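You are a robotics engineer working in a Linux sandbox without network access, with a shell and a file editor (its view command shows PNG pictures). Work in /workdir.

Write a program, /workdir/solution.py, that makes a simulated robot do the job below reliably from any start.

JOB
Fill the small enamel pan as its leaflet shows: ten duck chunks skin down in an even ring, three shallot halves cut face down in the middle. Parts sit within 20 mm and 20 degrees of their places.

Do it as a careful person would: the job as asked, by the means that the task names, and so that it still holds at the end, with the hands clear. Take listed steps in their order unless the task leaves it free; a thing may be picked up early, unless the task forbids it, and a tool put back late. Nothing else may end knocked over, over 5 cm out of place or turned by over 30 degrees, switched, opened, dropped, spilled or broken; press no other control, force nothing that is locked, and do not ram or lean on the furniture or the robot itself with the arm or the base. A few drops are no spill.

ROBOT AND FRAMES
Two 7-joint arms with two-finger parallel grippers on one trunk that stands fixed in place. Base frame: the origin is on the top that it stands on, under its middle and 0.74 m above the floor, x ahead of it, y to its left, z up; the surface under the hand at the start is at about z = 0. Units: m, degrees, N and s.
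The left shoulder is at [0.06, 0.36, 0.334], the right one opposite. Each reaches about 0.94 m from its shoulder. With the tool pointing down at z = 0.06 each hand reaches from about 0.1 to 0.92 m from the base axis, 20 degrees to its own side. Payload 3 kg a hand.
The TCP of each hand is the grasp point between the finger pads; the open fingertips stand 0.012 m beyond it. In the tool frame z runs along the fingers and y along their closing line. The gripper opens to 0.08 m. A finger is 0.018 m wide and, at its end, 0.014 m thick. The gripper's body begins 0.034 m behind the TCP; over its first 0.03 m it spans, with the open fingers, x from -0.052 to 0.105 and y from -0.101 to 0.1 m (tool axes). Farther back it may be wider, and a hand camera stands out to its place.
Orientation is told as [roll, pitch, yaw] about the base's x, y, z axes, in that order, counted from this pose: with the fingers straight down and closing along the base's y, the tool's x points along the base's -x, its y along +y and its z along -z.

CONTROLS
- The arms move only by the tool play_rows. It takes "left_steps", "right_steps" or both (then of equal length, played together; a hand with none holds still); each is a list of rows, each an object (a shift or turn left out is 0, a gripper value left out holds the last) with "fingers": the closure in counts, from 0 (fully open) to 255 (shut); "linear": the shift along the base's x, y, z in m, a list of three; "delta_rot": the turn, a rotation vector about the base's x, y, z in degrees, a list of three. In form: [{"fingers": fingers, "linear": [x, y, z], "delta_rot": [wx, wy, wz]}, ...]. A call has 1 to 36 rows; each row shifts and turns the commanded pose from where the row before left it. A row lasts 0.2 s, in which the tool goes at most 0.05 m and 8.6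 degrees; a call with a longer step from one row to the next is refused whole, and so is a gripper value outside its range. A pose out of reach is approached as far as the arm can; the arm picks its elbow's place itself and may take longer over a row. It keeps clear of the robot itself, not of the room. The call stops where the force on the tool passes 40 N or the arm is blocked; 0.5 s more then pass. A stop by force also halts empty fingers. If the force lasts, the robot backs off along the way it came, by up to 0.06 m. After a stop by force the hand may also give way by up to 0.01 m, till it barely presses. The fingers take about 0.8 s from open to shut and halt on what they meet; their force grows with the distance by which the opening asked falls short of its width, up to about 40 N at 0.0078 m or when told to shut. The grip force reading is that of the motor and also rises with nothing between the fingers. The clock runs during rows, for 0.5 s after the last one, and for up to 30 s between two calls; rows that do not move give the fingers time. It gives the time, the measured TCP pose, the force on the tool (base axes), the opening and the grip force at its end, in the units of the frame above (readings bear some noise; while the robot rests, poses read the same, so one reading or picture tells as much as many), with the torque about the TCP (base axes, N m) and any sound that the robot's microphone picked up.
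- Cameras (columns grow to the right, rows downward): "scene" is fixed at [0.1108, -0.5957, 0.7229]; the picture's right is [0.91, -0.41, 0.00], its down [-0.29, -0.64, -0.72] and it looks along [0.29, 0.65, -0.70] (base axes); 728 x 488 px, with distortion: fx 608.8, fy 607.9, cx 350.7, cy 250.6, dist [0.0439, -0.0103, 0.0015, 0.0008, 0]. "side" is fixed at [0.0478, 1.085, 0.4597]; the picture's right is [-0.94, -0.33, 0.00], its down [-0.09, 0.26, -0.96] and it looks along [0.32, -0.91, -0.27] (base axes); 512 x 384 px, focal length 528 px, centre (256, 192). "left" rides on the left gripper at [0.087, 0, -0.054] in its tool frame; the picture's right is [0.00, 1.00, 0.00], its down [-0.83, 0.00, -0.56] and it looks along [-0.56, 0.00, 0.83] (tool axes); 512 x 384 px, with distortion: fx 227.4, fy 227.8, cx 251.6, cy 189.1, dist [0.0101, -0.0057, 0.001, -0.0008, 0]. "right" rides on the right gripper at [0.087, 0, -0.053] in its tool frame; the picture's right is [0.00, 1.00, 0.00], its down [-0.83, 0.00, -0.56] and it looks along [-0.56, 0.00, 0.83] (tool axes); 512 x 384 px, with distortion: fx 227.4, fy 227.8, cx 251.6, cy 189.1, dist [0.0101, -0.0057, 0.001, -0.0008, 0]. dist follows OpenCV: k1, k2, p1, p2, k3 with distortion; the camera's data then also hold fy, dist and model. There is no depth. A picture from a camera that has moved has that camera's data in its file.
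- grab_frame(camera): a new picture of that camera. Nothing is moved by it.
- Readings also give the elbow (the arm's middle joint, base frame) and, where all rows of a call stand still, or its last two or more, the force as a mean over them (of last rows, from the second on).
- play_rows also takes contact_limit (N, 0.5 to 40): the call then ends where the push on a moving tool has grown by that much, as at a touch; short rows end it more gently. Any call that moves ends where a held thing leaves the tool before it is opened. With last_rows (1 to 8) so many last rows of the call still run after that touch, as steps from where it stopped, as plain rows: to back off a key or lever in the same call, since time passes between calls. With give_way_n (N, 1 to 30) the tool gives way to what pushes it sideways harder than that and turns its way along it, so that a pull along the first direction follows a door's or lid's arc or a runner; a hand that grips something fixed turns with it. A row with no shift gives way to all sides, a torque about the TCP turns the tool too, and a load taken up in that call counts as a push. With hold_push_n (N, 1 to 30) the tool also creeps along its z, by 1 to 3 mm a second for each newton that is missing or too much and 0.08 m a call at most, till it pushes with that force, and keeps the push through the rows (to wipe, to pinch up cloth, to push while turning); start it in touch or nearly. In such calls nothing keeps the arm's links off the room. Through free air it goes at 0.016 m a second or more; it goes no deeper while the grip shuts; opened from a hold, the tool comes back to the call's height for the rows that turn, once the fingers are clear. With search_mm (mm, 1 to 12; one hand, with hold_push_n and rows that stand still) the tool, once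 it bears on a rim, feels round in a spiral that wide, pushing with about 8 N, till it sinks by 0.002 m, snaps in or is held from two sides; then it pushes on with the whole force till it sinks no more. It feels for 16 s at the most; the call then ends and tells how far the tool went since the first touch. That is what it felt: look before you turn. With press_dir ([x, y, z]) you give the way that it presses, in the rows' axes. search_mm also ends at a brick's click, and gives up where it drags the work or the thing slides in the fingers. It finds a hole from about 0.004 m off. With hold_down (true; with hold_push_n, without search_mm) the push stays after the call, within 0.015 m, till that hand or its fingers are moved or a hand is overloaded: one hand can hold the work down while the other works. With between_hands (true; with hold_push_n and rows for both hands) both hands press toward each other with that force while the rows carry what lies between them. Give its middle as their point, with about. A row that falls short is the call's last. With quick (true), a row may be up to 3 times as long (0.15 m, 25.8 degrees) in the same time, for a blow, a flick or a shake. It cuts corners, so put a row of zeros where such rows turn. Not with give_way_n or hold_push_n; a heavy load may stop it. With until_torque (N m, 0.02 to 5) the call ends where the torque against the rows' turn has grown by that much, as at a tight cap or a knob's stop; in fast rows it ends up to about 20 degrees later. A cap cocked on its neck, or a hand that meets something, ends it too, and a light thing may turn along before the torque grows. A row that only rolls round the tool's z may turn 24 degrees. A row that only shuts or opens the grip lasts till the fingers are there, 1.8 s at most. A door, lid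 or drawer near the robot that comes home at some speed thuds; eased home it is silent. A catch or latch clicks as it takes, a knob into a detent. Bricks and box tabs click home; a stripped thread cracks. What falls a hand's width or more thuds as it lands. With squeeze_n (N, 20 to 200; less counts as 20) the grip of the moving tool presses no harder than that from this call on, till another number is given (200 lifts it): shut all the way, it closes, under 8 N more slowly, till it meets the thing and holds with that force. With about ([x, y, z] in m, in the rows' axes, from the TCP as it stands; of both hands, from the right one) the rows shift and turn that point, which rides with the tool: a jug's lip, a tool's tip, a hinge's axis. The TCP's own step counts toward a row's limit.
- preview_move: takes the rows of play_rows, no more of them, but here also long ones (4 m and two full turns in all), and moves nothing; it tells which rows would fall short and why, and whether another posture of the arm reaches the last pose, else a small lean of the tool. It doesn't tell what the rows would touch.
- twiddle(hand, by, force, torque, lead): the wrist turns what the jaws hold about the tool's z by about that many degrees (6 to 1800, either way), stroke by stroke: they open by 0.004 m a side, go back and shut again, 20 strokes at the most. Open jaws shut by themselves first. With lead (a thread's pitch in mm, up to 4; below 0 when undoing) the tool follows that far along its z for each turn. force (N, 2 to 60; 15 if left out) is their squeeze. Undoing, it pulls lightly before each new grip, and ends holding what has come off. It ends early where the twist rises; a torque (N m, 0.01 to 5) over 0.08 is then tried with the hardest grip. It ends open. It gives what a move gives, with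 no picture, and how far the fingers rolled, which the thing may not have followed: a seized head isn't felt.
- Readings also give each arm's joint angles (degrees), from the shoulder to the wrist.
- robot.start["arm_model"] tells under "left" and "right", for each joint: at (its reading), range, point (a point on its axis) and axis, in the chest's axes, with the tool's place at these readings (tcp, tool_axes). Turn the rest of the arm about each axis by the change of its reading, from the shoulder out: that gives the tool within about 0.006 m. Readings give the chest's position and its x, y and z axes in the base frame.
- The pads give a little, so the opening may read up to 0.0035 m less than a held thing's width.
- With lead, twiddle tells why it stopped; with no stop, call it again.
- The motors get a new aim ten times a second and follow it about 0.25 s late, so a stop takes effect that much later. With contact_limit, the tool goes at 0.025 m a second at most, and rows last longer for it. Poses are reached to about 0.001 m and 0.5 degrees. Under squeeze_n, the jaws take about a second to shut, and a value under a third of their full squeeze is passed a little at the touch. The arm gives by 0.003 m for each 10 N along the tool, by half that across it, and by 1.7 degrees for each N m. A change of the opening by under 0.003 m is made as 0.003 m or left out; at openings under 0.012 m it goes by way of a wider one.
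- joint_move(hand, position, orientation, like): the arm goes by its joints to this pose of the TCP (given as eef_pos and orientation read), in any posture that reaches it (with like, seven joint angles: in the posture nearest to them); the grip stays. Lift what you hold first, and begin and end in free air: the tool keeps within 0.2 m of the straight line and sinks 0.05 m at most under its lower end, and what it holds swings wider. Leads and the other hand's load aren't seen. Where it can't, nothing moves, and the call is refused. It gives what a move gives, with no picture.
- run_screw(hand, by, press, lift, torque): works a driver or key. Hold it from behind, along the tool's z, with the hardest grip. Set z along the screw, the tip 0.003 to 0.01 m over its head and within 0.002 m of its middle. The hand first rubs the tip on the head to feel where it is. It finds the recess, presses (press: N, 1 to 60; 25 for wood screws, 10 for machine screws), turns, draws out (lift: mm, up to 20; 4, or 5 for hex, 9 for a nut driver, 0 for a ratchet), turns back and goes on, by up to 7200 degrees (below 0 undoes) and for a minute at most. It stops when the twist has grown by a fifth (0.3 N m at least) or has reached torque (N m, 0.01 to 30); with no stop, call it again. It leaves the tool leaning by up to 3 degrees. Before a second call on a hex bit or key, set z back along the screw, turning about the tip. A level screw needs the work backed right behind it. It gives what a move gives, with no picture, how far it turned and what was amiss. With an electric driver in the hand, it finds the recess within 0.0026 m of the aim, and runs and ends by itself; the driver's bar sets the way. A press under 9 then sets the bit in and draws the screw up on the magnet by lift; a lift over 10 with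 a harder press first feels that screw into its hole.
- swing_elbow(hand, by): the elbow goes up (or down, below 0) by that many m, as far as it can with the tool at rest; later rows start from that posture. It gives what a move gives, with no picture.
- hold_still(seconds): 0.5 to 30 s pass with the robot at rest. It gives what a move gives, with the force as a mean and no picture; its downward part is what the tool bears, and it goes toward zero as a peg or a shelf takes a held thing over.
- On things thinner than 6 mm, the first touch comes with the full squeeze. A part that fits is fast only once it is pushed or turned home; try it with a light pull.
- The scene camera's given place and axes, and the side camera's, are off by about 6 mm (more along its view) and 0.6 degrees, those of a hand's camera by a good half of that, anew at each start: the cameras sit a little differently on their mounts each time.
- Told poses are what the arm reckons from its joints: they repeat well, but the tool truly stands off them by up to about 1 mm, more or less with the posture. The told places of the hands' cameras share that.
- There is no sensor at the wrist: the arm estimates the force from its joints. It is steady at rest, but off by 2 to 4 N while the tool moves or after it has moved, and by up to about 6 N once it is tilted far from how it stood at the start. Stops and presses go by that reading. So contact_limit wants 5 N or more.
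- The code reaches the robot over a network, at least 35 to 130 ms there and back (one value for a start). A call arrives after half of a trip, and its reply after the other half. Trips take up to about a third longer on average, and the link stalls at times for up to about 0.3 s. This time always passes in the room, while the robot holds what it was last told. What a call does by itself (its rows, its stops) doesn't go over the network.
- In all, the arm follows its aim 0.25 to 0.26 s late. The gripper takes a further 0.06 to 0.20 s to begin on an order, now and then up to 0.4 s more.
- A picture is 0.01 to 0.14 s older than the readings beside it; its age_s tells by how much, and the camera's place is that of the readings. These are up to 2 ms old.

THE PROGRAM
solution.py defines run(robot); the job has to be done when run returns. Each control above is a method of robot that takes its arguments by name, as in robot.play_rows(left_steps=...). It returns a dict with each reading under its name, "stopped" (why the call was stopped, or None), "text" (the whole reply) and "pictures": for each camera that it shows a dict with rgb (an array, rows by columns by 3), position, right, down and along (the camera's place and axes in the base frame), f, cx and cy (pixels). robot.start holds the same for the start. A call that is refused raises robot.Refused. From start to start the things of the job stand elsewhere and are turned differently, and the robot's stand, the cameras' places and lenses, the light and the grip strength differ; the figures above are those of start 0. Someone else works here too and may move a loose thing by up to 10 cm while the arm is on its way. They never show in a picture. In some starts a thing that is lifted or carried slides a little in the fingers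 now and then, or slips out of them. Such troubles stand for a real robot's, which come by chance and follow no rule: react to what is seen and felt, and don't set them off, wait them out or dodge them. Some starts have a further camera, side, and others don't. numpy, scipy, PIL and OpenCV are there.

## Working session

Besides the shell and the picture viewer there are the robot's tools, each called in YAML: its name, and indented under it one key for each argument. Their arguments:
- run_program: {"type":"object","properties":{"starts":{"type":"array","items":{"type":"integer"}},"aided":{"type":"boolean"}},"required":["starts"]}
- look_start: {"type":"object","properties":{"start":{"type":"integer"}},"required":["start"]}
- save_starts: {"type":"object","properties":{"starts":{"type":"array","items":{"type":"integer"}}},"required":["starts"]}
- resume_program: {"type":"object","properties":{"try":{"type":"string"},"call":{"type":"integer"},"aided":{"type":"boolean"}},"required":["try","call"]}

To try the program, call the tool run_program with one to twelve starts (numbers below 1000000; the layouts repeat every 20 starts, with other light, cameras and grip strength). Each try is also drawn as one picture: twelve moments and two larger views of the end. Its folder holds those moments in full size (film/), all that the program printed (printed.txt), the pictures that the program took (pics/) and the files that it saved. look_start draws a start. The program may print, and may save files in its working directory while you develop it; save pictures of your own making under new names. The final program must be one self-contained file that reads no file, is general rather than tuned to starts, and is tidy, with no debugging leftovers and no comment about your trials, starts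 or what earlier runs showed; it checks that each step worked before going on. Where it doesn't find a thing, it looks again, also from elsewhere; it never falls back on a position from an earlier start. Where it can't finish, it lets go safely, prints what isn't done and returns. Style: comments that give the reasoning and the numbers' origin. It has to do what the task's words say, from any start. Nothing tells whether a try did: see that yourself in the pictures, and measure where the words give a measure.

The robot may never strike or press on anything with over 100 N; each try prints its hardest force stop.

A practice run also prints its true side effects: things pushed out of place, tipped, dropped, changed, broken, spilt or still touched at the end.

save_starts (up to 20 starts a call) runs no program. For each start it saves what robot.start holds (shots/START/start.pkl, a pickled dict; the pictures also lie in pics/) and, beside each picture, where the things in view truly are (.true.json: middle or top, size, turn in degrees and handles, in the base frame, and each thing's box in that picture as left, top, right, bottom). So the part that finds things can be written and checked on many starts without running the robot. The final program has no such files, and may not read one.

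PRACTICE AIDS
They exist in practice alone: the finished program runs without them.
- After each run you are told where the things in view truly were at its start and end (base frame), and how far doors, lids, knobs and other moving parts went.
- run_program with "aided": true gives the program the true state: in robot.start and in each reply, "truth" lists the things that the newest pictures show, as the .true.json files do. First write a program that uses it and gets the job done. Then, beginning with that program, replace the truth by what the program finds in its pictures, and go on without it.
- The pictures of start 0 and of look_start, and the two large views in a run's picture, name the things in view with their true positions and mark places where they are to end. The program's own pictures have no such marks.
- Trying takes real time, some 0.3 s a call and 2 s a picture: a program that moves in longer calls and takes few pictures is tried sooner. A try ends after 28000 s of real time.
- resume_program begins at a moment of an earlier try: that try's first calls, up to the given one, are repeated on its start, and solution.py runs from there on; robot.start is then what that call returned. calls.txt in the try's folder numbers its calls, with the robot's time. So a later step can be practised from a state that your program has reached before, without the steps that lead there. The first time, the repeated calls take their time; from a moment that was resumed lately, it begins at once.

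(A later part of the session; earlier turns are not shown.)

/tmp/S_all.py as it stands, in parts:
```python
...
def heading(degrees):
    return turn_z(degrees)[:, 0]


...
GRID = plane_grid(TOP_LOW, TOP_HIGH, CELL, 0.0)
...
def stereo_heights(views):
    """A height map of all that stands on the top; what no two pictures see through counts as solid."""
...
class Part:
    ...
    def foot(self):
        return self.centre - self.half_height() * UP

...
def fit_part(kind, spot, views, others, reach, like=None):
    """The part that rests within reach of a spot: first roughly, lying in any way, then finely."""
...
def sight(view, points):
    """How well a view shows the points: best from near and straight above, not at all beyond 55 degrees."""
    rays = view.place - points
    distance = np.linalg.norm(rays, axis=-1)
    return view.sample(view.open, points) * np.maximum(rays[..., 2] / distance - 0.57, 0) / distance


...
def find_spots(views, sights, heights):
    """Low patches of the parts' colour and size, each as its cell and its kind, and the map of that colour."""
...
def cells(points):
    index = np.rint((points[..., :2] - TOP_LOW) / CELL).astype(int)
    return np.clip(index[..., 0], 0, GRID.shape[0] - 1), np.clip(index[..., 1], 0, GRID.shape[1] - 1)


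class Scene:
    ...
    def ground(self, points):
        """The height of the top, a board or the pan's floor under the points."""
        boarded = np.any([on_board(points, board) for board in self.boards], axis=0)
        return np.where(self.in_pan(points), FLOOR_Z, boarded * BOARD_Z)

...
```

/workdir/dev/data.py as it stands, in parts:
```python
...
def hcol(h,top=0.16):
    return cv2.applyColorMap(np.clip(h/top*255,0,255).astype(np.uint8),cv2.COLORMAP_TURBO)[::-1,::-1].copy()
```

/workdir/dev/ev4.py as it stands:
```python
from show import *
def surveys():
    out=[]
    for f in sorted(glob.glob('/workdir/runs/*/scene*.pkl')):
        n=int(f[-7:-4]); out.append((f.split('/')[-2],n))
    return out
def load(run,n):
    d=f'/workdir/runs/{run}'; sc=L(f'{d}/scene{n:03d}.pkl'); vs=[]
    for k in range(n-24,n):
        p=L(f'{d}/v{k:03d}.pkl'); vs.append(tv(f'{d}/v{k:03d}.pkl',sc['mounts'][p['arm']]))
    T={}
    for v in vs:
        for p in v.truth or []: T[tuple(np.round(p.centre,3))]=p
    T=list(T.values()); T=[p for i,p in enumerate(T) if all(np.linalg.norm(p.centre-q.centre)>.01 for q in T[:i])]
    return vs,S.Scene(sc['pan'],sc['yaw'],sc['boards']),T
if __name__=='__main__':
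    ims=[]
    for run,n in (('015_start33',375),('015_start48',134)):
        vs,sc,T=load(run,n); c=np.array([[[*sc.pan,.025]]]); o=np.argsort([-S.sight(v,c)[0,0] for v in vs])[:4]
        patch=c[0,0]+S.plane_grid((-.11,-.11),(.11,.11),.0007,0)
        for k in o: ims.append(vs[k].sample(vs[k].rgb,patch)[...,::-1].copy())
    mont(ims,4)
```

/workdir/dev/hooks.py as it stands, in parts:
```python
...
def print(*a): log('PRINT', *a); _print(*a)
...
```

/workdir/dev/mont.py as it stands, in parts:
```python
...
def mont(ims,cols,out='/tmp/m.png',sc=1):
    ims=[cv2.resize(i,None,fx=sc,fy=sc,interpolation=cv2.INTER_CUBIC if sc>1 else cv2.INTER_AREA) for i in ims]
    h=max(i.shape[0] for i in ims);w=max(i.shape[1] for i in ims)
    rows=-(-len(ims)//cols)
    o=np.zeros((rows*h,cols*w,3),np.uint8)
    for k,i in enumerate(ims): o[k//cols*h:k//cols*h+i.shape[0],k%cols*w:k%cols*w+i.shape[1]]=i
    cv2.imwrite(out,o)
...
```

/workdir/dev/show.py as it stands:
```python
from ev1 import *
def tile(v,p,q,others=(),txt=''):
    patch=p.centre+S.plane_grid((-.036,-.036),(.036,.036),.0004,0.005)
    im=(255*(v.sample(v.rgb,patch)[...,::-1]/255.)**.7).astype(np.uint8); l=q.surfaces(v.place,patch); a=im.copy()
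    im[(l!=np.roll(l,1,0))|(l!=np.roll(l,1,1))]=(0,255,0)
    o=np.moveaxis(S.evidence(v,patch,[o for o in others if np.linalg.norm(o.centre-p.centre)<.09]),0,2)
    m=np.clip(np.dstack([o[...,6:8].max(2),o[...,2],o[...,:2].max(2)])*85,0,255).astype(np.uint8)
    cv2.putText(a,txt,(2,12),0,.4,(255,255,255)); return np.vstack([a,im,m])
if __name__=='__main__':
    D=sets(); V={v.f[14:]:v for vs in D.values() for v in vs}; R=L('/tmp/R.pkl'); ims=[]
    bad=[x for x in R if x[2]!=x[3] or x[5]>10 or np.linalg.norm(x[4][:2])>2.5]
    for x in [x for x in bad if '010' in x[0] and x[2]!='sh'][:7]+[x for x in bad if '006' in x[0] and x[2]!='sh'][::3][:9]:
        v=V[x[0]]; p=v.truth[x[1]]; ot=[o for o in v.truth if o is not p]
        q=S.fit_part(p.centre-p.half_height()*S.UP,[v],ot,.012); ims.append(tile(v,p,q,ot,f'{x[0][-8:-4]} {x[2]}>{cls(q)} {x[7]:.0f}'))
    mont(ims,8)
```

```bash
cd /workdir && sh dev/sum.sh runs/016_start* | cut -c1-250; for s in 38 33 37; do grep -B7 -A1 PRINT runs/016_start$s/log.txt | cut -c1-200; done
```

```text
== runs/016_start22: 24 plans, 0 unreachable, lowest elbow elbow 0.37
[75|139] SURVEY v24 [0.3154 0.1054] 0.5000 13 {'shallot': 3, 'chunk': 10}  min m 2.2 []
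[702|466] PLAN v68 right chunk tip1 pan0 cost 1.33 open 0.045 [266, 279, 28, 6, -12] [4, 14, 67] -> [407, -93, 30, 80, 52] [5, 9, 41] [0.39 0.  ] elbow 0.59
[769|505] PLAN v73 right chunk tip1 pan0 cost 1.48 open 0.038 [231, 333, 28, 188, -16] [1, 27, 93] -> [459, -65, 30, 120, 48] [5, 8, 34] [0.18 0.  ] elbow 0.53
[838|548] PLAN v78 right chunk tip0 pan0 cost 1.65 open 0.040 [379, 328, 31, 74, -12] [5, 16, 86] -> [364, 322, 31, 100, -12] [7, 16, 100] [0. 0.] elbow 0.56
[1003|674] SURVEY v109 [0.3153 0.1056] 0.5000 13 {}  min m 1.8 []
== runs/016_start33: 24 plans, 10 unreachable, lowest elbow elbow 0.43
[76|137] SURVEY v24 [ 0.348  -0.0028] 0.0000 13 {'shallot': 3, 'chunk': 10}  min m 2.4 []
[153|167] PRINT Looking again: the fingers closed to 0.000 m on a shallot.
[220|240] SURVEY v52 [ 0.348  -0.0028] 0.0000 13 {'shallot': 2, 'chunk': 10}  min m 1.7 []
[323|285]   unreachable [323, -179, 28, -170, -16] [374, -213, 30, -140, 48] 18 left hand would fall short: row 16, 17, 18 (row 16: the arm would meet the other arm; short by 0.063 m and 0.0 degrees; another posture of the arm rea
[402|333]   unreachable [282, -228, 28, -198, -20] [305, -201, 30, -120, 44] 18 left hand would fall short: row 11, 12, 13, 14, 15, 16, 17, 18 (row 11: the arm would meet the other arm; short by 0.005 m and 7.0 degrees; another po
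[408|340]   unreachable [282, -228, 28, -198, -20] [331, -198, 30, -160, 44] 18 left hand would fall short: row 16, 17, 18 (row 16: the arm would meet the other arm; short by 0.093 m and 0.0 degrees; another posture of the arm rea
[772|548]   unreachable [189, 180, 28, 6, -16] [173, 182, 30, 0, 48] 18 right hand would fall short: row 3, 4, 5, 6, 7, 8, 9, 10 (row 3: the arm would meet the other arm; short by 0.163 m and 0.0 degrees; another posture of the ar
[772|548]   unreachable [189, 180, 28, 6, -16] [204, 154, 340, 6, 0] 5 right hand would fall short: row 3, 4, 5 (row 3: the arm would meet the other arm; short by 0.163 m and 0.0 degrees; another posture of the arm reaches the las
[918|628]   unreachable [189, 180, 28, 6, -24] [201, 182, 30, 0, 40] 19 right hand would fall short: row 3, 4, 5, 6, 7, 8, 9, 10, 11, 12 (row 3: the arm would meet the other arm; short by 0.061 m and 0.0 degrees; another posture o
[918|629]   unreachable [189, 180, 28, 6, -24] [204, 154, 340, 6, 0] 6 right hand would fall short: row 3, 4, 5, 6 (row 3: the arm would meet the other arm; short by 0.061 m and 0.0 degrees; another posture of the arm reaches the 
[920|631] PLAN v98 right chunk tip1 pan0 cost 1.34 open 0.043 [185, 180, 28, 6, -12] [3, 23, 60] -> [200, 182, 33, 0, 52] [9, 7, 55] [0.76 0.  ] elbow 0.53
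[986|666]   unreachable [158, 234, 28, 6, 48] [221, 222, 33, 40, -16] 19 right hand would fall short: row 17, 18, 19 (row 17: the arm would meet the other arm; short by 0.011 m and 0.0 degrees; another posture of the arm reaches t
[1029|689]   unreachable [175, 194, 32, 252, 0] [305, 56, 28, 216, 0] 14 right hand would fall short: row 2, 3, 4, 5, 6, 7 (row 2: the arm would meet the other arm; short by 0.152 m and 0.0 degrees; another posture of the arm reac
[1029|689]   unreachable [175, 194, 32, 252, 0] [164, 155, 340, 252, 0] 4 right hand would fall short: row 2, 3, 4 (row 2: the arm would meet the other arm; short by 0.152 m and 0.0 degrees; another posture of the arm reaches the 
[1130|787] SURVEY v132 [ 0.348  -0.0029] 0.0000 13 {}  min m 0.7 []
== runs/016_start37: 25 plans, 3 unreachable, lowest elbow elbow 0.40
[75|141] SURVEY v24 [0.311  0.0956] 0.5000 13 {'shallot': 3, 'chunk': 10}  min m 1.1 []
[177|183] PLAN v30 right chunk tip1 pan0 cost 1.31 open 0.045 [352, -82, 28, 188, -12] [4, 12, 86] -> [393, -107, 30, 80, 52] [5, 11, 40] [0. 0.] elbow 0.57
[216|206] PLAN v32 right chunk tip1 pan0 cost 1.35 open 0.045 [311, -131, 28, 162, -24] [3, 20, 89] -> [335, -121, 30, 100, 40] [4, 9, 51] [0. 0.] elbow 0.52
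[256|229] PLAN v34 right chunk tip-1 pan0 cost 1.64 open 0.045 [237, -124, 28, -8, 36] [3, 8, 59] -> [451, -145, 30, 120, -28] [5, 6, 20] [0. 0.] elbow 0.59
[305|254] PLAN v36 left chunk tip1 pan0 cost 1.63 open 0.045 [414, 279, 28, -184, -12] [4, 21, 65] -> [421, 289, 30, -80, 52] [5, 7, 54] [0. 0.] elbow 0.58
[344|273]   unreachable [279, -76, 28, -20, -12] [265, -103, 30, -100, 52] 18 left hand would fall short: row 11 (row 11: the arm would meet the other arm; short by 0.0 m and 7.0 degrees; another posture of the arm reaches the las
[348|277] PLAN v38 left chunk tip1 pan0 cost 1.45 open 0.045 [279, -76, 28, -20, -12] [4, 14, 87] -> [239, -117, 30, -80, 52] [5, 7, 43] [0.08 0.08] elbow 0.57
[392|301] PLAN v40 left chunk tip1 pan0 cost 2.09 open 0.045 [340, 281, 28, -184, -20] [4, 5, 90] -> [295, -89, 30, -80, 44] [4, 4, 72] [0.   0.06] elbow 0.41
[436|325] PLAN v42 left chunk tip1 pan0 cost 2.44 open 0.043 [308, 333, 28, -180, -24] [3, 5, 69] -> [459, -100, 33, -140, 40] [4, 4, 62] [0.12 0.  ] elbow 0.49
[487|355]   unreachable [378, 331, 28, 162, 32] [312, 319, 30, 140, -32] 18 right hand would fall short: row 3, 4, 5, 6, 7, 8 (row 3: the arm would meet the other arm; short by 0.135 m and 0.0 degrees; another posture of the arm r
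[487|356]   unreachable [378, 331, 28, 162, 32] [350, 303, 340, 162, 0] 5 right hand would fall short: row 3, 4, 5 (row 3: the arm would meet the other arm; short by 0.135 m and 0.0 degrees; another posture of the arm reaches the 
[496|365] PLAN v44 right chunk tip1 pan0 cost 2.57 open 0.038 [230, 334, 28, 184, -24] [2, 10, 89] -> [312, 319, 30, -40, 40] [5, 9, 66] [0.41 0.36] elbow 0.51
[543|392] PLAN v46 right chunk tip0 pan0 cost 2.66 open 0.040 [378, 331, 31, 72, -12] [5, 24, 86] -> [364, 322, 30, 100, -12] [5, 21, 100] [0. 0.] elbow 0.40
[579|413] PLAN v48 right chunk tip1 pan0 cost 2.40 open 0.045 [363, 322, 28, 10, -16] [4, 10, 75] -> [341, 278, 30, -20, 48] [5, 0, 33] [0.   0.16] elbow 0.44
[615|434] PLAN v50 right chunk tip1 pan0 cost 3.18 open 0.045 [266, 281, 28, 6, -12] [4, 12, 68] -> [257, 278, 30, -20, 52] [3, -1, 51] [0.53 0.  ] elbow 0.41
[638|446]   lower 0.0043 [-1.4, -0.6, -0.9] 0.0295 touch [30, 64, 40, 89, 18, 51, 62]
[651|453] PLAN v52 right shallot tip0 pan1 cost 3.16 open 0.040 [525, -146, 17, 0, -16] [-2, 1, 43] -> [300, 115, 22, 120, -16] [3, 17, 89] [0.38 0.01] elbow 0.42
[659|456]   lower 0.0235 [0.4, -0.7, 1.2] 0.0387 touch [33, 28, -13, 138, -44, 1, 66]
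[659|456] PRINT Looking again: the hand touched something over a shallot.
[730|527] SURVEY v77 [0.311  0.0953] 0.5000 13 {'shallot': 1, 'chunk': 10}  min m 1.2 []
[766|539] PLAN v77 left shallot tip0 pan1 cost 2.67 open 0.040 [526, -146, 17, 0, -12] [-2, 1, 45] -> [300, 115, 22, -224, -12] [3, 13, 83] [0.   0.03] elbow 0.57
[1201|803] SURVEY v134 [0.3109 0.0955] 0.5000 13 {}  min m 1.8 []
== runs/016_start38: 24 plans, 1 unreachable, lowest elbow elbow 0.44
[74|141] SURVEY v24 [0.2528 0.0119] 0.5000 13 {'shallot': 3, 'chunk': 10}  min m 1.9 []
[187|188] PRINT Looking again: the fingers closed to 0.000 m on a shallot.
[258|264] SURVEY v55 [0.2528 0.0117] 0.5000 13 {'shallot': 1, 'chunk': 10}  min m 1.7 []
[912|612]   unreachable [200, 227, 28, 186, -20] [305, 201, 30, 120, 44] 18 right hand would fall short: row 11, 12, 13, 14, 15, 16, 17, 18 (row 11: the arm would meet the other arm; short by 0.005 m and 7.0 degrees; another postu
[1126|762] SURVEY v132 [0.2526 0.0118] 0.5000 13 {}  min m 1.3 []
[164|177]   lower 0.0010 [-0.4, -0.5, 2.9] 0.0304  [48, 21, 10, 153, -17, 9, 44]
[168|179]   see v29 OK shallot [-1, 1, 0] [0, 0, 0] m2.1 ERR [1, 3, 0] 0
[175|183]   hop right [376, -231, 340, 45, 0] [22, -38, 0, 153, 0, 65, -23] 
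[175|183] PLAN v30 right shallot tip0 pan1 cost -0.16 open 0.047 [336, -231, 27, 45, 16] [3, 21, 94] -> [240, 34, 24, 105, 8] [4, 10, 88] [0. 0.] elbow 0.60
[179|185]   see v30 OK shallot [2, 1, 0] [0, 0, 0] m3.1 ERR [1, 2, 0] 0
[185|187]   lower -0.0003 [1.9, -1.3, 1.1] 0.0465  [20, 13, 4, 160, -17, 22, -4]
[187|188]   shut 0.0000 [20, 13, 4, 160, -18, 22, -4]
[187|188] PRINT Looking again: the fingers closed to 0.000 m on a shallot.
[194|190]   hop right [400, -370, 340, -20, 0] [-3, -38, 1, 153, 0, 65, 18] 
[131|157]   lower 0.0011 [-0.7, 0.6, 1.5] 0.0306 touch [26, 28, 18, 138, -31, 17, 71]
[135|159]   see v26 OK shallot [-1, -1, 0] [0, 0, 0] m2.1 ERR [2, -2, 0] 0
[142|162]   hop right [430, -241, 340, 30, 0] [-3, -30, 19, 146, 10, 63, -21] 
[142|163] PLAN v27 right shallot tip0 pan1 cost -0.35 open 0.047 [430, -241, 25, 30, 0] [3, 8, 73] -> [336, -24, 20, 30, 0] [3, 9, 97] [0.03 0.  ] elbow 0.57
[145|164]   see v27 OK shallot [1, 0, 0] [0, 0, 0] m3.0 ERR [1, -1, 0] 0
[150|166]   lower 0.0003 [0.3, -0.3, 0.1] 0.0465  [4, 20, 8, 154, -24, 7, 6]
[153|167]   shut 0.0000 [4, 20, 8, 154, -24, 7, 6]
[153|167] PRINT Looking again: the fingers closed to 0.000 m on a shallot.
[159|169]   hop right [400, -370, 340, -20, 0] [-2, -38, 0, 153, 0, 65, 18] 
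[627|439]   shut 0.0295 [72, 46, 2, 99, -23, 32, 84]
[638|446]   lower 0.0043 [-1.4, -0.6, -0.9] 0.0295 touch [30, 64, 40, 89, 18, 51, 62]
[642|448]   see v51 OK chunk [1, 2, 0] [0, 0, -2] m3.3 ERR [-1, 3, 0] 2
[651|452]   hop right [525, -146, 340, 0, 0] [18, -6, 6, 125, 1, 62, 24] 
[651|453] PLAN v52 right shallot tip0 pan1 cost 3.16 open 0.040 [525, -146, 17, 0, -16] [-2, 1, 43] -> [300, 115, 22, 120, -16] [3, 17, 89] [0.38 0.01] elbow 0.42
[655|455]   see v52 OK shallot [1, 1, 0] [0, 0, 0] m2.2 ERR [1, 2, 0] 0
[659|456]   lower 0.0235 [0.4, -0.7, 1.2] 0.0387 touch [33, 28, -13, 138, -44, 1, 66]
[659|456] PRINT Looking again: the hand touched something over a shallot.
[665|458]   hop right [400, -370, 340, -20, 0] [-2, -38, 0, 153, 0, 65, 18] 
```

```bash
cd /workdir/dev && cat > /tmp/e.py <<'P'
import sys; sys.path.insert(0,'/workdir/dev')
from ev4 import *
for run,n in (('016_start33',52),('016_start38',55),('015_start33',83)):
    T0=load(run,24)[2]; T=load(run,n)[2]
    print(run,[np.round(p.centre*1000).tolist() for p in T if min(np.linalg.norm(p.centre-q.centre) for q in T0)>.003 and p.centre[2]!=.018 and p.centre[2]!=.015])
ims=[]
vs,sc,T=load('016_start33',132); res=[]
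for p in T:
    c=p.foot()[None,None]+.025*S.UP; o=[vs[k] for k in np.argsort([-S.sight(v,c)[0,0] for v in vs])[:7]]
    q=S.fit_part(p.kind,p.foot(),o,[],.008); res.append((q.match,p,q,o))
res.sort(key=lambda r:r[0]); print([round(r[0],1) for r in res]); _,p,q,o=res[0]
for v in o: ims.append(tile(v,p,q,[],cls(p)+'>'+cls(q)))
mont(ims,7)
vs,sc,T=load('016_start37',24); d=L('/workdir/runs/016_start37/scene024.pkl'); a=cv2.imread('/tmp/m.png')
h=hcol(d['clutter'],.1); v=tv('/workdir/runs/016_start37/v052.pkl'); v2=tv('/workdir/runs/016_start37/v077.pkl')
i,j=S.cells(np.array([.526,-.146])); sub=d['clutter'][i-45:i+45,j-45:j+45]; h=cv2.resize(hcol(sub,.1),None,fx=4,fy=4,interpolation=0); cv2.circle(h,(178,178),33,(255,255,255))
mont([v.rgb[...,::-1],v2.rgb[...,::-1],h],3,'/tmp/m2.png',sc=.85)
P
python3 /tmp/e.py
```

```text
016_start33 [[397.0, -187.0, 20.0]]
016_start38 [[380.0, -207.0, 20.0]]
015_start33 [[249.0, 196.0, 22.0]]
[np.float64(0.8), np.float64(1.0), np.float64(1.1), np.float64(1.3), np.float64(1.5), np.float64(1.5), np.float64(1.6), np.float64(1.7), np.float64(1.7), np.float64(1.7), np.float64(1.9), np.float64(2.0), np.float64(2.0)]
```

View /tmp/m.png

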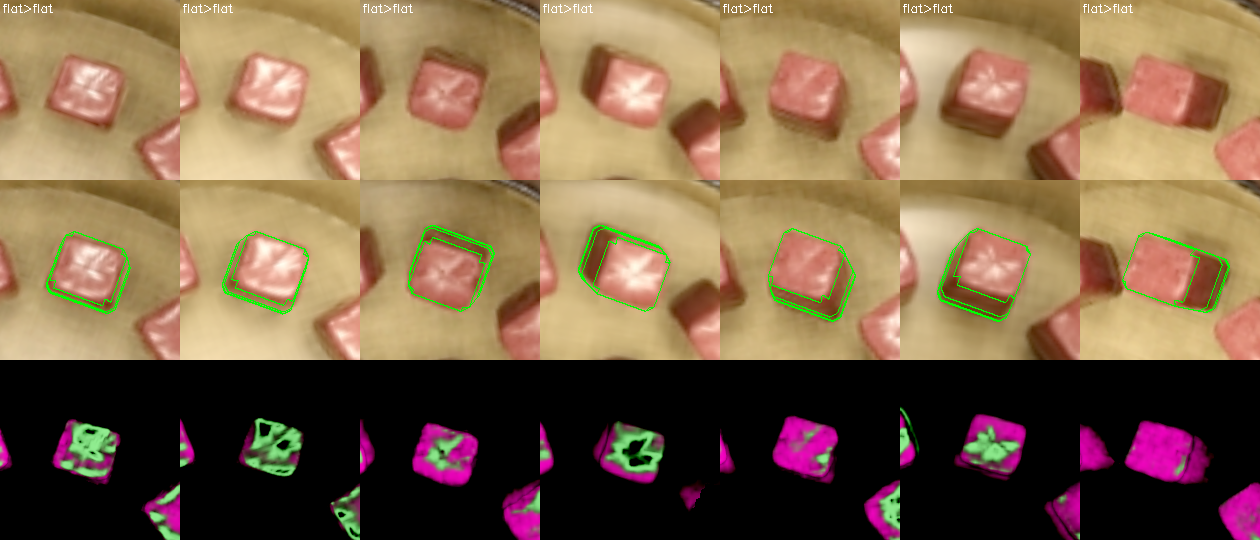

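View /tmp/m2.png

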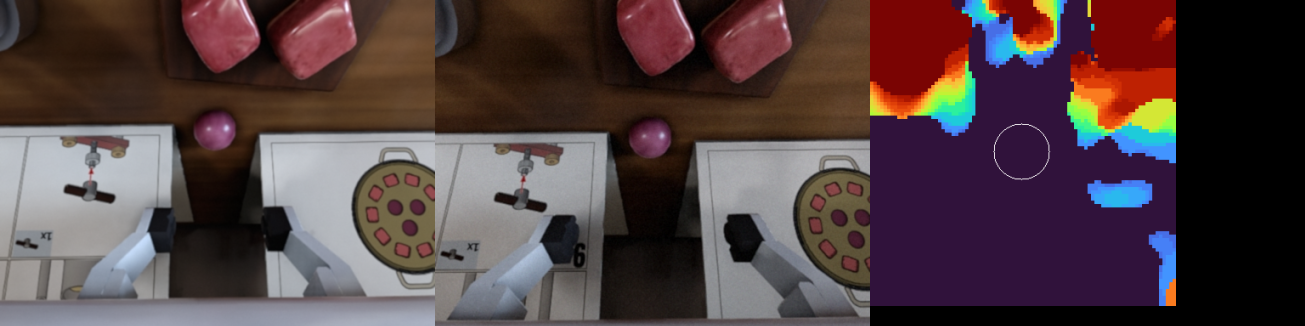

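```bash
cd /workdir/dev && cat > /tmp/e.py <<'P'
import sys; sys.path.insert(0,'/workdir/dev')
from ev4 import *
for a in sys.argv[1:]:
    run,n=a.split(':'); vs,sc,T=load(run,int(n)); f=f'/tmp/hm_{run}_{n}.npy'
    if not os.path.exists(f): np.save(f,S.stereo_heights(vs))
    H=np.load(f); sights=np.array([S.sight(v,S.GRID+.025*S.UP) for v in vs],np.float32); spots,share=S.find_spots(vs,sights,H)
    sights=S.ndimage.minimum_filter(sights,(1,15,15)); ring=0.027*np.array([S.heading(a) for a in range(0,360,15)]); o=[]
    for (i,j),kind in spots:
        spot=S.GRID[i,j]; true=min(np.linalg.norm((p.centre-spot)[:2]) for p in T)<.012; g=sc.ground(spot+.3*ring).max()
        if g and true: continue
        best=[vs[k] for k in np.argsort(-sights[:,i,j])[:7]]; q=S.fit_part(kind,spot+g*S.UP,best,[],.008); r=share[S.cells(spot+ring)]
        o.append(f"{'TRUE' if true else 'f'}{'B' if g else ''} {kind[:2]}({spot[0]*1000:.0f},{spot[1]*1000:.0f}) m{q.match:.1f} r{r.max():.2f}/{r.mean():.2f} h{H[i,j]*1000:.0f}")
    print(a,len(spots),' | '.join(o),flush=True)
P
python3 /tmp/e.py 016_start37:24 016_start37:77 016_start22:24 013_start36:24 > /tmp/a.txt & python3 /tmp/e.py 013_start24:24 016_start33:132 016_start38:24 013_start31:24 > /tmp/b.txt; wait; cat /tmp/a.txt /tmp/b.txt
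```

```text
016_start37:24 28 f ch(536,-364) m0.0 r0.34/0.01 h40 | f ch(252,-456) m0.9 r0.87/0.18 h19 | f ch(534,-476) m0.3 r0.94/0.23 h25 | f ch(254,-344) m1.7 r0.98/0.20 h19 | fB sh(430,-102) m1.9 r0.51/0.13 h22 | f ch(536,-544) m0.0 r0.94/0.26 h46 | fB sh(388,-150) m1.8 r0.65/0.14 h19 | f ch(536,-494) m0.2 r0.94/0.29 h28 | TRUE sh(526,-154) m2.0 r0.40/0.08 h16 | f ch(568,252) m-0.2 r0.78/0.27 h67 | f ch(254,-398) m0.7 r0.98/0.38 h16 | f ch(562,190) m-0.3 r0.90/0.30 h55 | f ch(410,-496) m-0.2 r0.97/0.45 h49 | f ch(430,-356) m-0.9 r0.99/0.56 h19 | f ch(350,-356) m-0.3 r0.99/0.58 h13 | f ch(560,220) m-0.5 r0.84/0.32 h64 | f ch(432,-410) m-1.7 r0.98/0.57 h19
016_start37:77 28 f ch(536,-364) m0.3 r0.38/0.03 h37 | f ch(252,-458) m1.2 r0.97/0.20 h16 | f ch(254,-346) m1.9 r0.98/0.21 h16 | f ch(534,-476) m0.2 r0.95/0.20 h22 | f ch(534,-492) m0.3 r0.95/0.32 h34 | f ch(566,-502) m0.0 r0.94/0.25 h70 | f ch(570,252) m-0.1 r0.97/0.27 h73 | f ch(252,-402) m1.1 r0.98/0.40 h16 | TRUE sh(524,-156) m2.1 r0.38/0.06 h7 | f ch(562,188) m-0.4 r0.76/0.28 h55 | f ch(416,-490) m-0.8 r0.97/0.51 h55 | f ch(432,-382) m-1.0 r0.98/0.61 h34 | f ch(430,-446) m-0.5 r0.98/0.52 h58 | f ch(350,-374) m-0.5 r0.98/0.56 h13 | f ch(378,-490) m-0.6 r0.97/0.59 h43 | f ch(370,-336) m-0.3 r0.99/0.66 h7
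016_start22:24 28 TRUE sh(390,-186) m2.8 r0.19/0.04 h16 | f ch(536,-366) m0.2 r0.35/0.03 h37 | f ch(534,-478) m0.3 r0.94/0.19 h19 | f ch(252,-456) m0.6 r0.87/0.16 h16 | f ch(254,-346) m1.6 r0.89/0.20 h16 | f ch(534,-496) m0.2 r0.94/0.35 h37 | f ch(536,-548) m0.1 r0.91/0.28 h43 | f ch(252,-400) m0.4 r0.89/0.33 h13 | f ch(578,208) m-0.3 r0.57/0.22 h73 | f ch(410,-500) m-0.3 r0.97/0.47 h49 | f ch(362,-500) m-0.3 r0.96/0.49 h73 | f ch(350,-356) m-0.3 r0.99/0.54 h13 | f ch(570,146) m-0.4 r0.70/0.25 h58 | f ch(430,-378) m-1.1 r0.98/0.58 h16 | f ch(428,-354) m-0.6 r0.99/0.54 h13 | f ch(430,-418) m-1.5 r0.98/0.62 h34
013_start36:24 28 f ch(538,-366) m0.2 r0.35/0.02 h16 | TRUE sh(520,-148) m2.6 r0.26/0.06 h13 | f ch(254,-458) m0.9 r0.97/0.19 h16 | f ch(254,-346) m1.5 r0.98/0.21 h13 | f ch(536,-476) m0.3 r0.94/0.18 h37 | f ch(538,-548) m0.1 r0.94/0.22 h37 | f ch(536,-496) m0.3 r0.96/0.35 h16 | f ch(414,-498) m-0.3 r0.97/0.47 h52 | f ch(560,184) m-0.4 r0.82/0.31 h61 | f ch(350,-358) m-0.3 r0.99/0.57 h61 | f ch(432,-454) m-0.1 r0.98/0.56 h4 | f ch(428,-356) m-0.1 r0.99/0.59 h16 | f ch(432,-416) m-0.8 r0.98/0.59 h28 | f ch(560,216) m-0.5 r0.94/0.36 h70 | f ch(370,-336) m-0.3 r0.99/0.62 h10 | f ch(350,-450) m-0.2 r0.98/0.56 h61
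013_start24:24 26 TRUE sh(464,-290) m2.6 r0.18/0.03 h10 | f ch(538,-464) m0.2 r0.00/0.00 h37 | f ch(226,558) m0.1 r0.94/0.18 h49 | f ch(254,-440) m0.9 r0.96/0.20 h10 | f ch(256,-470) m0.4 r0.97/0.36 h28 | f ch(256,-552) m0.5 r0.85/0.27 h16 | f ch(256,-498) m0.0 r0.96/0.38 h16 | f ch(570,146) m-0.4 r0.71/0.26 h73 | f ch(434,-468) m-0.3 r0.97/0.57 h4 | f ch(410,-430) m-0.4 r0.98/0.59 h10 | f ch(368,-430) m-0.2 r0.98/0.54 h4 | f ch(436,-506) m-0.0 r0.95/0.57 h10 | f ch(562,86) m-0.4 r0.65/0.28 h58 | f ch(570,58) m-0.6 r0.75/0.24 h64
016_start33:132 26 f ch(226,558) m0.1 r0.93/0.17 h55 | f ch(536,-466) m0.0 r0.00/0.00 h37 | f ch(254,-446) m0.7 r0.74/0.16 h16 | f ch(254,-502) m0.8 r0.78/0.30 h16 | f ch(254,-560) m1.0 r0.87/0.27 h16 | f ch(430,-530) m-0.5 r0.95/0.48 h13 | f ch(352,-462) m-1.0 r0.97/0.51 h13 | f ch(364,-428) m-1.2 r0.98/0.44 h7 | f ch(430,-506) m-0.5 r0.96/0.50 h34 | f ch(428,-452) m-0.3 r0.97/0.56 h7 | f ch(412,-430) m-1.3 r0.98/0.54 h7 | f ch(556,76) m-0.4 r0.55/0.19 h73 | f ch(348,-532) m-0.7 r0.79/0.42 h16
016_start38:24 28 f ch(174,558) m0.0 r0.92/0.16 h46 | f ch(486,-464) m-0.1 r0.04/0.00 h37 | f ch(204,-442) m0.6 r0.96/0.21 h16 | f ch(204,-520) m0.4 r0.95/0.34 h31 | f ch(204,-550) m0.4 r0.95/0.32 h13 | f ch(618,456) m0.0 r0.00/0.00 h22 | f ch(318,-430) m-1.4 r0.98/0.53 h13 | f ch(384,-528) m-0.3 r0.95/0.57 h25 | f ch(358,-432) m-1.9 r0.98/0.61 h13 | f ch(304,-456) m-0.2 r0.98/0.60 h61 | f ch(380,-456) m-0.8 r0.98/0.61 h19 | f sh(670,4) m0.1 r0.28/0.06 h49 | f ch(520,192) m-0.8 r0.57/0.16 h73 | fB ch(236,-192) m1.3 r0.99/0.23 h28 | f ch(520,134) m-0.2 r0.72/0.16 h73
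013_start31:24 28 f ch(174,558) m0.0 r0.92/0.16 h49 | TRUE sh(414,-278) m2.6 r0.15/0.04 h16 | f ch(486,-464) m0.0 r0.40/0.02 h37 | f ch(200,-442) m0.7 r0.86/0.21 h16 | f ch(620,458) m0.0 r0.00/0.00 h19 | f ch(202,-550) m0.2 r0.76/0.28 h13 | f ch(206,-498) m0.3 r0.86/0.30 h16 | f ch(304,-560) m0.0 r0.94/0.52 h73 | f ch(320,-432) m-0.2 r0.98/0.57 h10 | f ch(384,-508) m-0.2 r0.96/0.57 h7 | f ch(524,106) m-0.5 r0.68/0.22 h64 | f ch(518,46) m-0.4 r0.65/0.29 h55 | f ch(646,374) m0.0 r0.62/0.04 h7 | f ch(356,-432) m-0.4 r0.98/0.59 h10 | f ch(380,-462) m-0.5 r0.98/0.56 h73
```

```bash
cd /workdir && ls && wc -l src/*.py dev/*.py && cat src/a_head.py src/b_view.py src/c_pan.py
```

```text
dev
pics
runs
shots
solution.py
src
start0
   40 src/a_head.py
   81 src/b_view.py
  128 src/c_pan.py
   84 src/d_room.py
  205 src/e_part.py
  200 src/f_arm.py
  124 src/g_scene.py
  133 src/h_plan.py
  166 src/i_job.py
   10 dev/aided.py
   30 dev/base_probe.py
    9 dev/cam.py
   32 dev/cast.py
   41 dev/data.py
   32 dev/ev1.py
   12 dev/ev2.py
   11 dev/ev3.py
   22 dev/ev4.py
   16 dev/ev5.py
   10 dev/ev6.py
   66 dev/hooks.py
   25 dev/kin.py
   13 dev/mont.py
   21 dev/pdata.py
   21 dev/plan.py
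   52 dev/plib.py
   15 dev/show.py
   23 dev/survey_probe.py
 1622 total
"""Fill the enamel pan as its leaflet shows: three shallot halves, then ten duck chunks."""
import contextlib
import itertools
from dataclasses import dataclass

import cv2
import numpy as np
from scipy import fft, ndimage
from scipy.optimize import least_squares
from scipy.spatial import ConvexHull
from scipy.spatial.transform import Rotation

UP = np.array([0.0, 0.0, 1.0])
TOOL_DOWN = np.diag([-1.0, 1.0, -1.0])


def turn(rotvec):
    return Rotation.from_rotvec(rotvec).as_matrix()


def turn_z(degrees):
    c, s = np.cos(np.radians(degrees)), np.sin(np.radians(degrees))
    return np.array([[c, -s, 0], [s, c, 0], [0, 0, 1.0]])


def turn_y(degrees):
    c, s = np.cos(np.radians(degrees)), np.sin(np.radians(degrees))
    return np.array([[c, 0, s], [0, 1.0, 0], [-s, 0, c]])


def heading(degrees):
    return turn_z(degrees)[:, 0]


def bearing(v):
    return np.degrees(np.arctan2(v[1], v[0]))


def wrap(degrees, period=360):
    return (degrees + period / 2) % period - period / 2


class View:
    """One picture of a hand camera, with the geometry to go between pixels and the base frame."""

    def __init__(self, picture, opening, mount):
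        self.rgb = np.ascontiguousarray(picture["rgb"])
        self.told_place = np.array(picture["position"], float)
        self.told_axes = np.column_stack([picture[k] for k in ("right", "down", "along")])
        self.focal = np.array([picture["f"], picture.get("fy", picture["f"])])
        self.middle = np.array([picture["cx"], picture["cy"]])
        self.dist = np.array(picture.get("dist", np.zeros(5)), float)
        self.remount(mount)
        self.open = self.unblocked(opening)

    def remount(self, mount):
        """mount: the camera's true shift (m) and turn (rad) from its told pose, in its own axes."""
        self.place = self.told_place + self.told_axes @ mount[:3]
        self.axes = self.told_axes @ turn(mount[3:])

    def pixels(self, local):
        depth = np.maximum(local[..., 2], 1e-3)
        x, y = np.clip(local[..., 0] / depth, -2, 2), np.clip(local[..., 1] / depth, -2, 2)
        k1, k2, p1, p2, _ = self.dist
        r2 = np.minimum(x * x + y * y, 2.5)
        gain = 1 + k1 * r2 + k2 * r2 * r2
        bent = np.stack([x * gain + 2 * p1 * x * y + p2 * (r2 + 2 * x * x),
                         y * gain + p1 * (r2 + 2 * y * y) + 2 * p2 * x * y], -1)
        return bent * self.focal + self.middle

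    def project(self, points):
        return self.pixels((points - self.place) @ self.axes)

    def matrix(self):
        return np.array([[self.focal[0], 0, self.middle[0]], [0, self.focal[1], self.middle[1]], [0, 0, 1]])

    def local_rays(self, pixels):
        flat = cv2.undistortPoints(np.asarray(pixels, float).reshape(-1, 1, 2), self.matrix(), self.dist)[:, 0]
        rays = np.column_stack([flat, np.ones(len(flat))])
        return rays / np.linalg.norm(rays, axis=1, keepdims=True)

    def on_plane(self, pixels, z):
        rays = self.local_rays(pixels) @ self.axes.T
        return self.place + rays * ((z - self.place[2]) / np.minimum(rays[:, 2:], -1e-3))

    def unblocked(self, opening):
        """1 where the camera sees past palm, fingers and what they hold, with room for the mount's error."""
        mask = np.ones(self.rgb.shape[:2], np.uint8)
        camera = np.array([0.087, 0, -0.054])
        axes = np.array([[0, 1, 0], [-0.829, 0, -0.559], [-0.559, 0, 0.829]]).T
        solids = [box_skin((-0.02, -0.1, -0.06), (0.02, 0.1, -0.034), 1)]
        for side, ends in itertools.product((1, -1), ((0.012, -0.004), (-0.004, -0.022), (-0.022, -0.034))):
            solids.append((np.vstack([finger_section(z) for z in ends]) + (0, opening / 2, 0)) * (1, side, 1))
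        if opening < 0.035:
            solids.append(box_skin((-0.018, -0.016, -0.008), (0.018, 0.016, 0.024), 1))
        for points in solids:
            padded = (points[:, None] + box_skin([-0.004] * 3, [0.004] * 3, 1)).reshape(-1, 3)
            cv2.fillConvexPoly(mask, cv2.convexHull(self.pixels((padded - camera) @ axes).astype(np.int32)), 0)
        return mask

    def sample(self, image, points):
        """The image's values at a grid of base points (rows, columns, 3); 0 outside the picture."""
        where = self.project(points).astype(np.float32)
        return cv2.remap(image, where, None, cv2.INTER_LINEAR)


def finger_section(z):
    """Points round a shut finger at the tool's z. It is 14.5 mm thick at the pad and slants out above it."""
    inner, outer, half = (np.interp(z, (-0.022, -0.004), ends) for ends in ((0.009, 1e-6), (0.026, 0.0145), (0.0105, 0.009)))
    return np.array([(x, y, z) for x in np.linspace(-half, half, 4) for y in np.linspace(inner, outer, 3)])


def box_skin(low, high, step):
    counts = np.ceil(np.subtract(high, low) / step).astype(int) + 1
    points = np.array(list(itertools.product(*map(np.linspace, low, high, counts))))
    return points[np.any(np.isclose(points, low) | np.isclose(points, high), axis=1)]


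def plane_grid(low, high, step, z):
    x, y = np.meshgrid(np.arange(low[0], high[0], step), np.arange(low[1], high[1], step), indexing="ij")
    return np.stack([x, y, np.full_like(x, z)], -1)


# The pan: a black bead round the rim, and a white handle on either side.
RIM_RADIUS, RIM_Z, BEAD = 0.1165, 0.0425, 0.0022
HANDLE_Z = 0.038
HANDLE_LINE = np.array([(0.120, 0.038), (0.128, 0.034), (0.136, 0.029), (0.141, 0.018), (0.141, 0.006)])
HANDLE_LINE = np.vstack([HANDLE_LINE, HANDLE_LINE[::-1] * (1, -1)])
MOUNT_SPREAD = np.array([0.003] * 3 + [0.006] * 3)  # the hand cameras' stated error, m and rad
TOP_LOW, TOP_HIGH = np.array([0.0, -0.56]), np.array([0.76, 0.56])  # the part of the top that is watched
CELL = 0.002
GRID = plane_grid(TOP_LOW, TOP_HIGH, CELL, 0.0)
AROUND = plane_grid((-0.16, -0.16), (0.161, 0.161), CELL, 0.0)  # a kernel wide enough for pan or board


def spot_pan(views):
    """The pan's middle to a few mm: where a circle of the rim's size goes from bright to dark."""
    slopes = 0
    for view in views:
        level = np.log(view.sample(view.rgb[..., 1], GRID + RIM_Z * UP) + np.float32(20))
        seen = cv2.erode(view.sample(view.open, GRID + RIM_Z * UP), np.ones((5, 5), np.uint8))
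        slope = np.stack(np.gradient(level)) * seen
        slopes = slopes + slope / np.maximum(np.hypot(*slope), 0.25)
    disc = cv2.GaussianBlur(np.float32(np.linalg.norm(AROUND, axis=2) < RIM_RADIUS - BEAD), (0, 0), 1)
    votes = sum(cv2.filter2D(slope, -1, inward, borderType=cv2.BORDER_CONSTANT)
                for slope, inward in zip(slopes, np.gradient(disc)))
    return GRID[np.unravel_index(np.argmax(votes), votes.shape)][:2]


def rim_rays(view, middle):
    """Rays, in the camera's axes, to where the enamel meets the bead."""
    angles = np.radians(np.arange(0, 360, 3))
    outward = np.column_stack([np.cos(angles), np.sin(angles), 0 * angles])
    radii = RIM_RADIUS - BEAD + np.arange(-0.009, 0.009, 0.0003)
    points = np.append(middle, RIM_Z) + outward[:, None] * radii[:, None]
    level = ndimage.gaussian_filter1d(view.sample(view.rgb[..., 1].astype(np.float32), points), 2, axis=1)
    edge = np.argmin(np.gradient(level, axis=1)[:, 8:-8], axis=1) + 8
    rows = np.arange(len(angles))
    good = view.sample(view.open, points).all(axis=1) & (level[rows, edge + 6] < 0.7 * level[rows, edge - 6])
    return view.local_rays(view.project(points[rows, edge][good])) if good.any() else np.zeros((0, 3))


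def rim_misses(view, rays, middle):
    """By how much each ray misses grazing the bead on its inner side."""
    rays = rays @ view.axes.T
    hits = (view.place + rays * (RIM_Z - view.place[2]) / rays[:, 2:])[:, :2] - middle
    radius = np.linalg.norm(hits, axis=1)
    slant = np.sum(hits * rays[:, :2], axis=1) / radius / rays[:, 2]
    return (radius - RIM_RADIUS) / np.hypot(1, slant) + BEAD


def find_pan(views, last_yaw):
    """The pan's middle and the bearing of the handle nearer to last_yaw, or None if too little shows."""
    middle = spot_pan(views)
    for _ in range(2):
        rays = [rim_rays(view, middle) for view in views]
        if sum(map(len, rays)) < 40:
            return None
        fit = least_squares(lambda m: np.concatenate([rim_misses(v, r, m) for v, r in zip(views, rays)]),
                            middle, loss="cauchy", f_scale=0.0007)
        middle = fit.x
    if np.sum(np.abs(fit.fun) < 0.0015) < 36:  # 108 degrees of rim
        return None
    yaws = last_yaw + np.arange(-90, 90, 0.5)
    turns = np.array([turn_z(yaw)[:2, :2] for yaw in np.concatenate([yaws, yaws + 180])])
    side = np.gradient(HANDLE_LINE, axis=0) @ [[0, -1], [1, 0]]
    side *= 0.007 / np.linalg.norm(side, axis=1, keepdims=True)
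    ridge = 0
    for view in views:
        levels, seen = [], 1
        for line in (HANDLE_LINE, HANDLE_LINE + side, HANDLE_LINE - side):
            flat = middle + np.einsum("nij,kj->nki", turns, line)
            points = np.concatenate([flat, np.full(flat.shape[:2] + (1,), HANDLE_Z)], -1)
            levels.append(np.log(view.sample(view.rgb[..., 2], points) + 20.0))  # wood has little blue
            seen = seen * view.sample(view.open, points)
        ridge = ridge + np.mean(np.clip(levels[0] - np.maximum(levels[1], levels[2]), 0, 1) * seen, axis=1)
    ridge = ndimage.gaussian_filter1d(ridge.reshape(2, -1).sum(axis=0), 2, mode="wrap")
    return (middle, yaws[np.argmax(ridge)]) if ridge.max() > 0.25 else None


def pan_stays(view, middle):
    """Whether the stretch of rim in one close picture lies within 3 mm of where it was."""
    rays = rim_rays(view, middle)
    return np.sum(np.abs(rim_misses(view, rays, middle)) < 0.003) > max(15, 0.7 * len(rays))


def calibrate(views):
    """One camera's mount, or None: rays to what two pictures share must meet, and the rim have its size."""
    low, high, step = np.array([0.05, -0.5]), np.array([0.7, 0.5]), 0.001
    grid = plane_grid(low, high, step, 0.01)
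    sift, found = cv2.SIFT_create(1500, contrastThreshold=0.015), []
    for view in views:
        # Laid flat on the top, all pictures show a feature at one size and turn.
        flat = view.sample(cv2.cvtColor(view.rgb, cv2.COLOR_RGB2GRAY), grid)
        mask = cv2.erode(view.sample(view.open, grid), np.ones((9, 9), np.uint8))
        keys, marks = sift.detectAndCompute(flat, mask)
        if len(keys) < 2:
            return None
        spots = np.array([key.pt[::-1] for key in keys]) * step + low
        pixels = view.project(np.column_stack([spots, np.full(len(spots), 0.01)]))
        found.append((spots, np.array([key.angle for key in keys]), marks, view.local_rays(pixels)))
    pairs = []
    for i, j in itertools.combinations(range(len(views)), 2):
        (spots_i, turns_i, marks_i, rays_i), (spots_j, turns_j, marks_j, rays_j) = found[i], found[j]
        alike = (np.linalg.norm(spots_i[:, None] - spots_j, axis=2) < 0.05) & (
            np.abs(wrap(turns_i[:, None] - turns_j)) < 25)
        kept = [(m[0].queryIdx, m[0].trainIdx)
                for m in cv2.BFMatcher().knnMatch(marks_i, marks_j, k=2, mask=alike.astype(np.uint8))
                if len(m) == 2 and m[0].distance < min(0.7 * m[1].distance, 250)]
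        if kept:
            a, b = np.array(kept).T
            pairs.append((views[i], rays_i[a], views[j], rays_j[b]))

    def misses(x):
        """In units of their expected size: 0.7 mm, a pixel at the survey's distance."""
        for view in views:
            view.remount(x[:6] * MOUNT_SPREAD)
        gaps = [rim_misses(view, rays, middle + x[6:] / 1000) for view, rays in zip(views, rims)]
        for one, rays_one, two, rays_two in pairs:
            across = np.cross(rays_one @ one.axes.T, rays_two @ two.axes.T)
            gaps.append(across @ (two.place - one.place) / np.linalg.norm(across, axis=1))
        return np.concatenate([x[:6], np.concatenate(gaps) / 0.0007])

    middle, x = spot_pan(views), np.zeros(8)
    for loss in ("soft_l1", "cauchy"):
        rims = [rim_rays(view, middle + x[6:] / 1000) for view in views]
        x = least_squares(misses, x, loss=loss).x
    sound = np.sum(np.abs(misses(x)) < 2) > 500 and np.abs(x[:6]).max() < 6
    return x[:6] * MOUNT_SPREAD if sound else None
```

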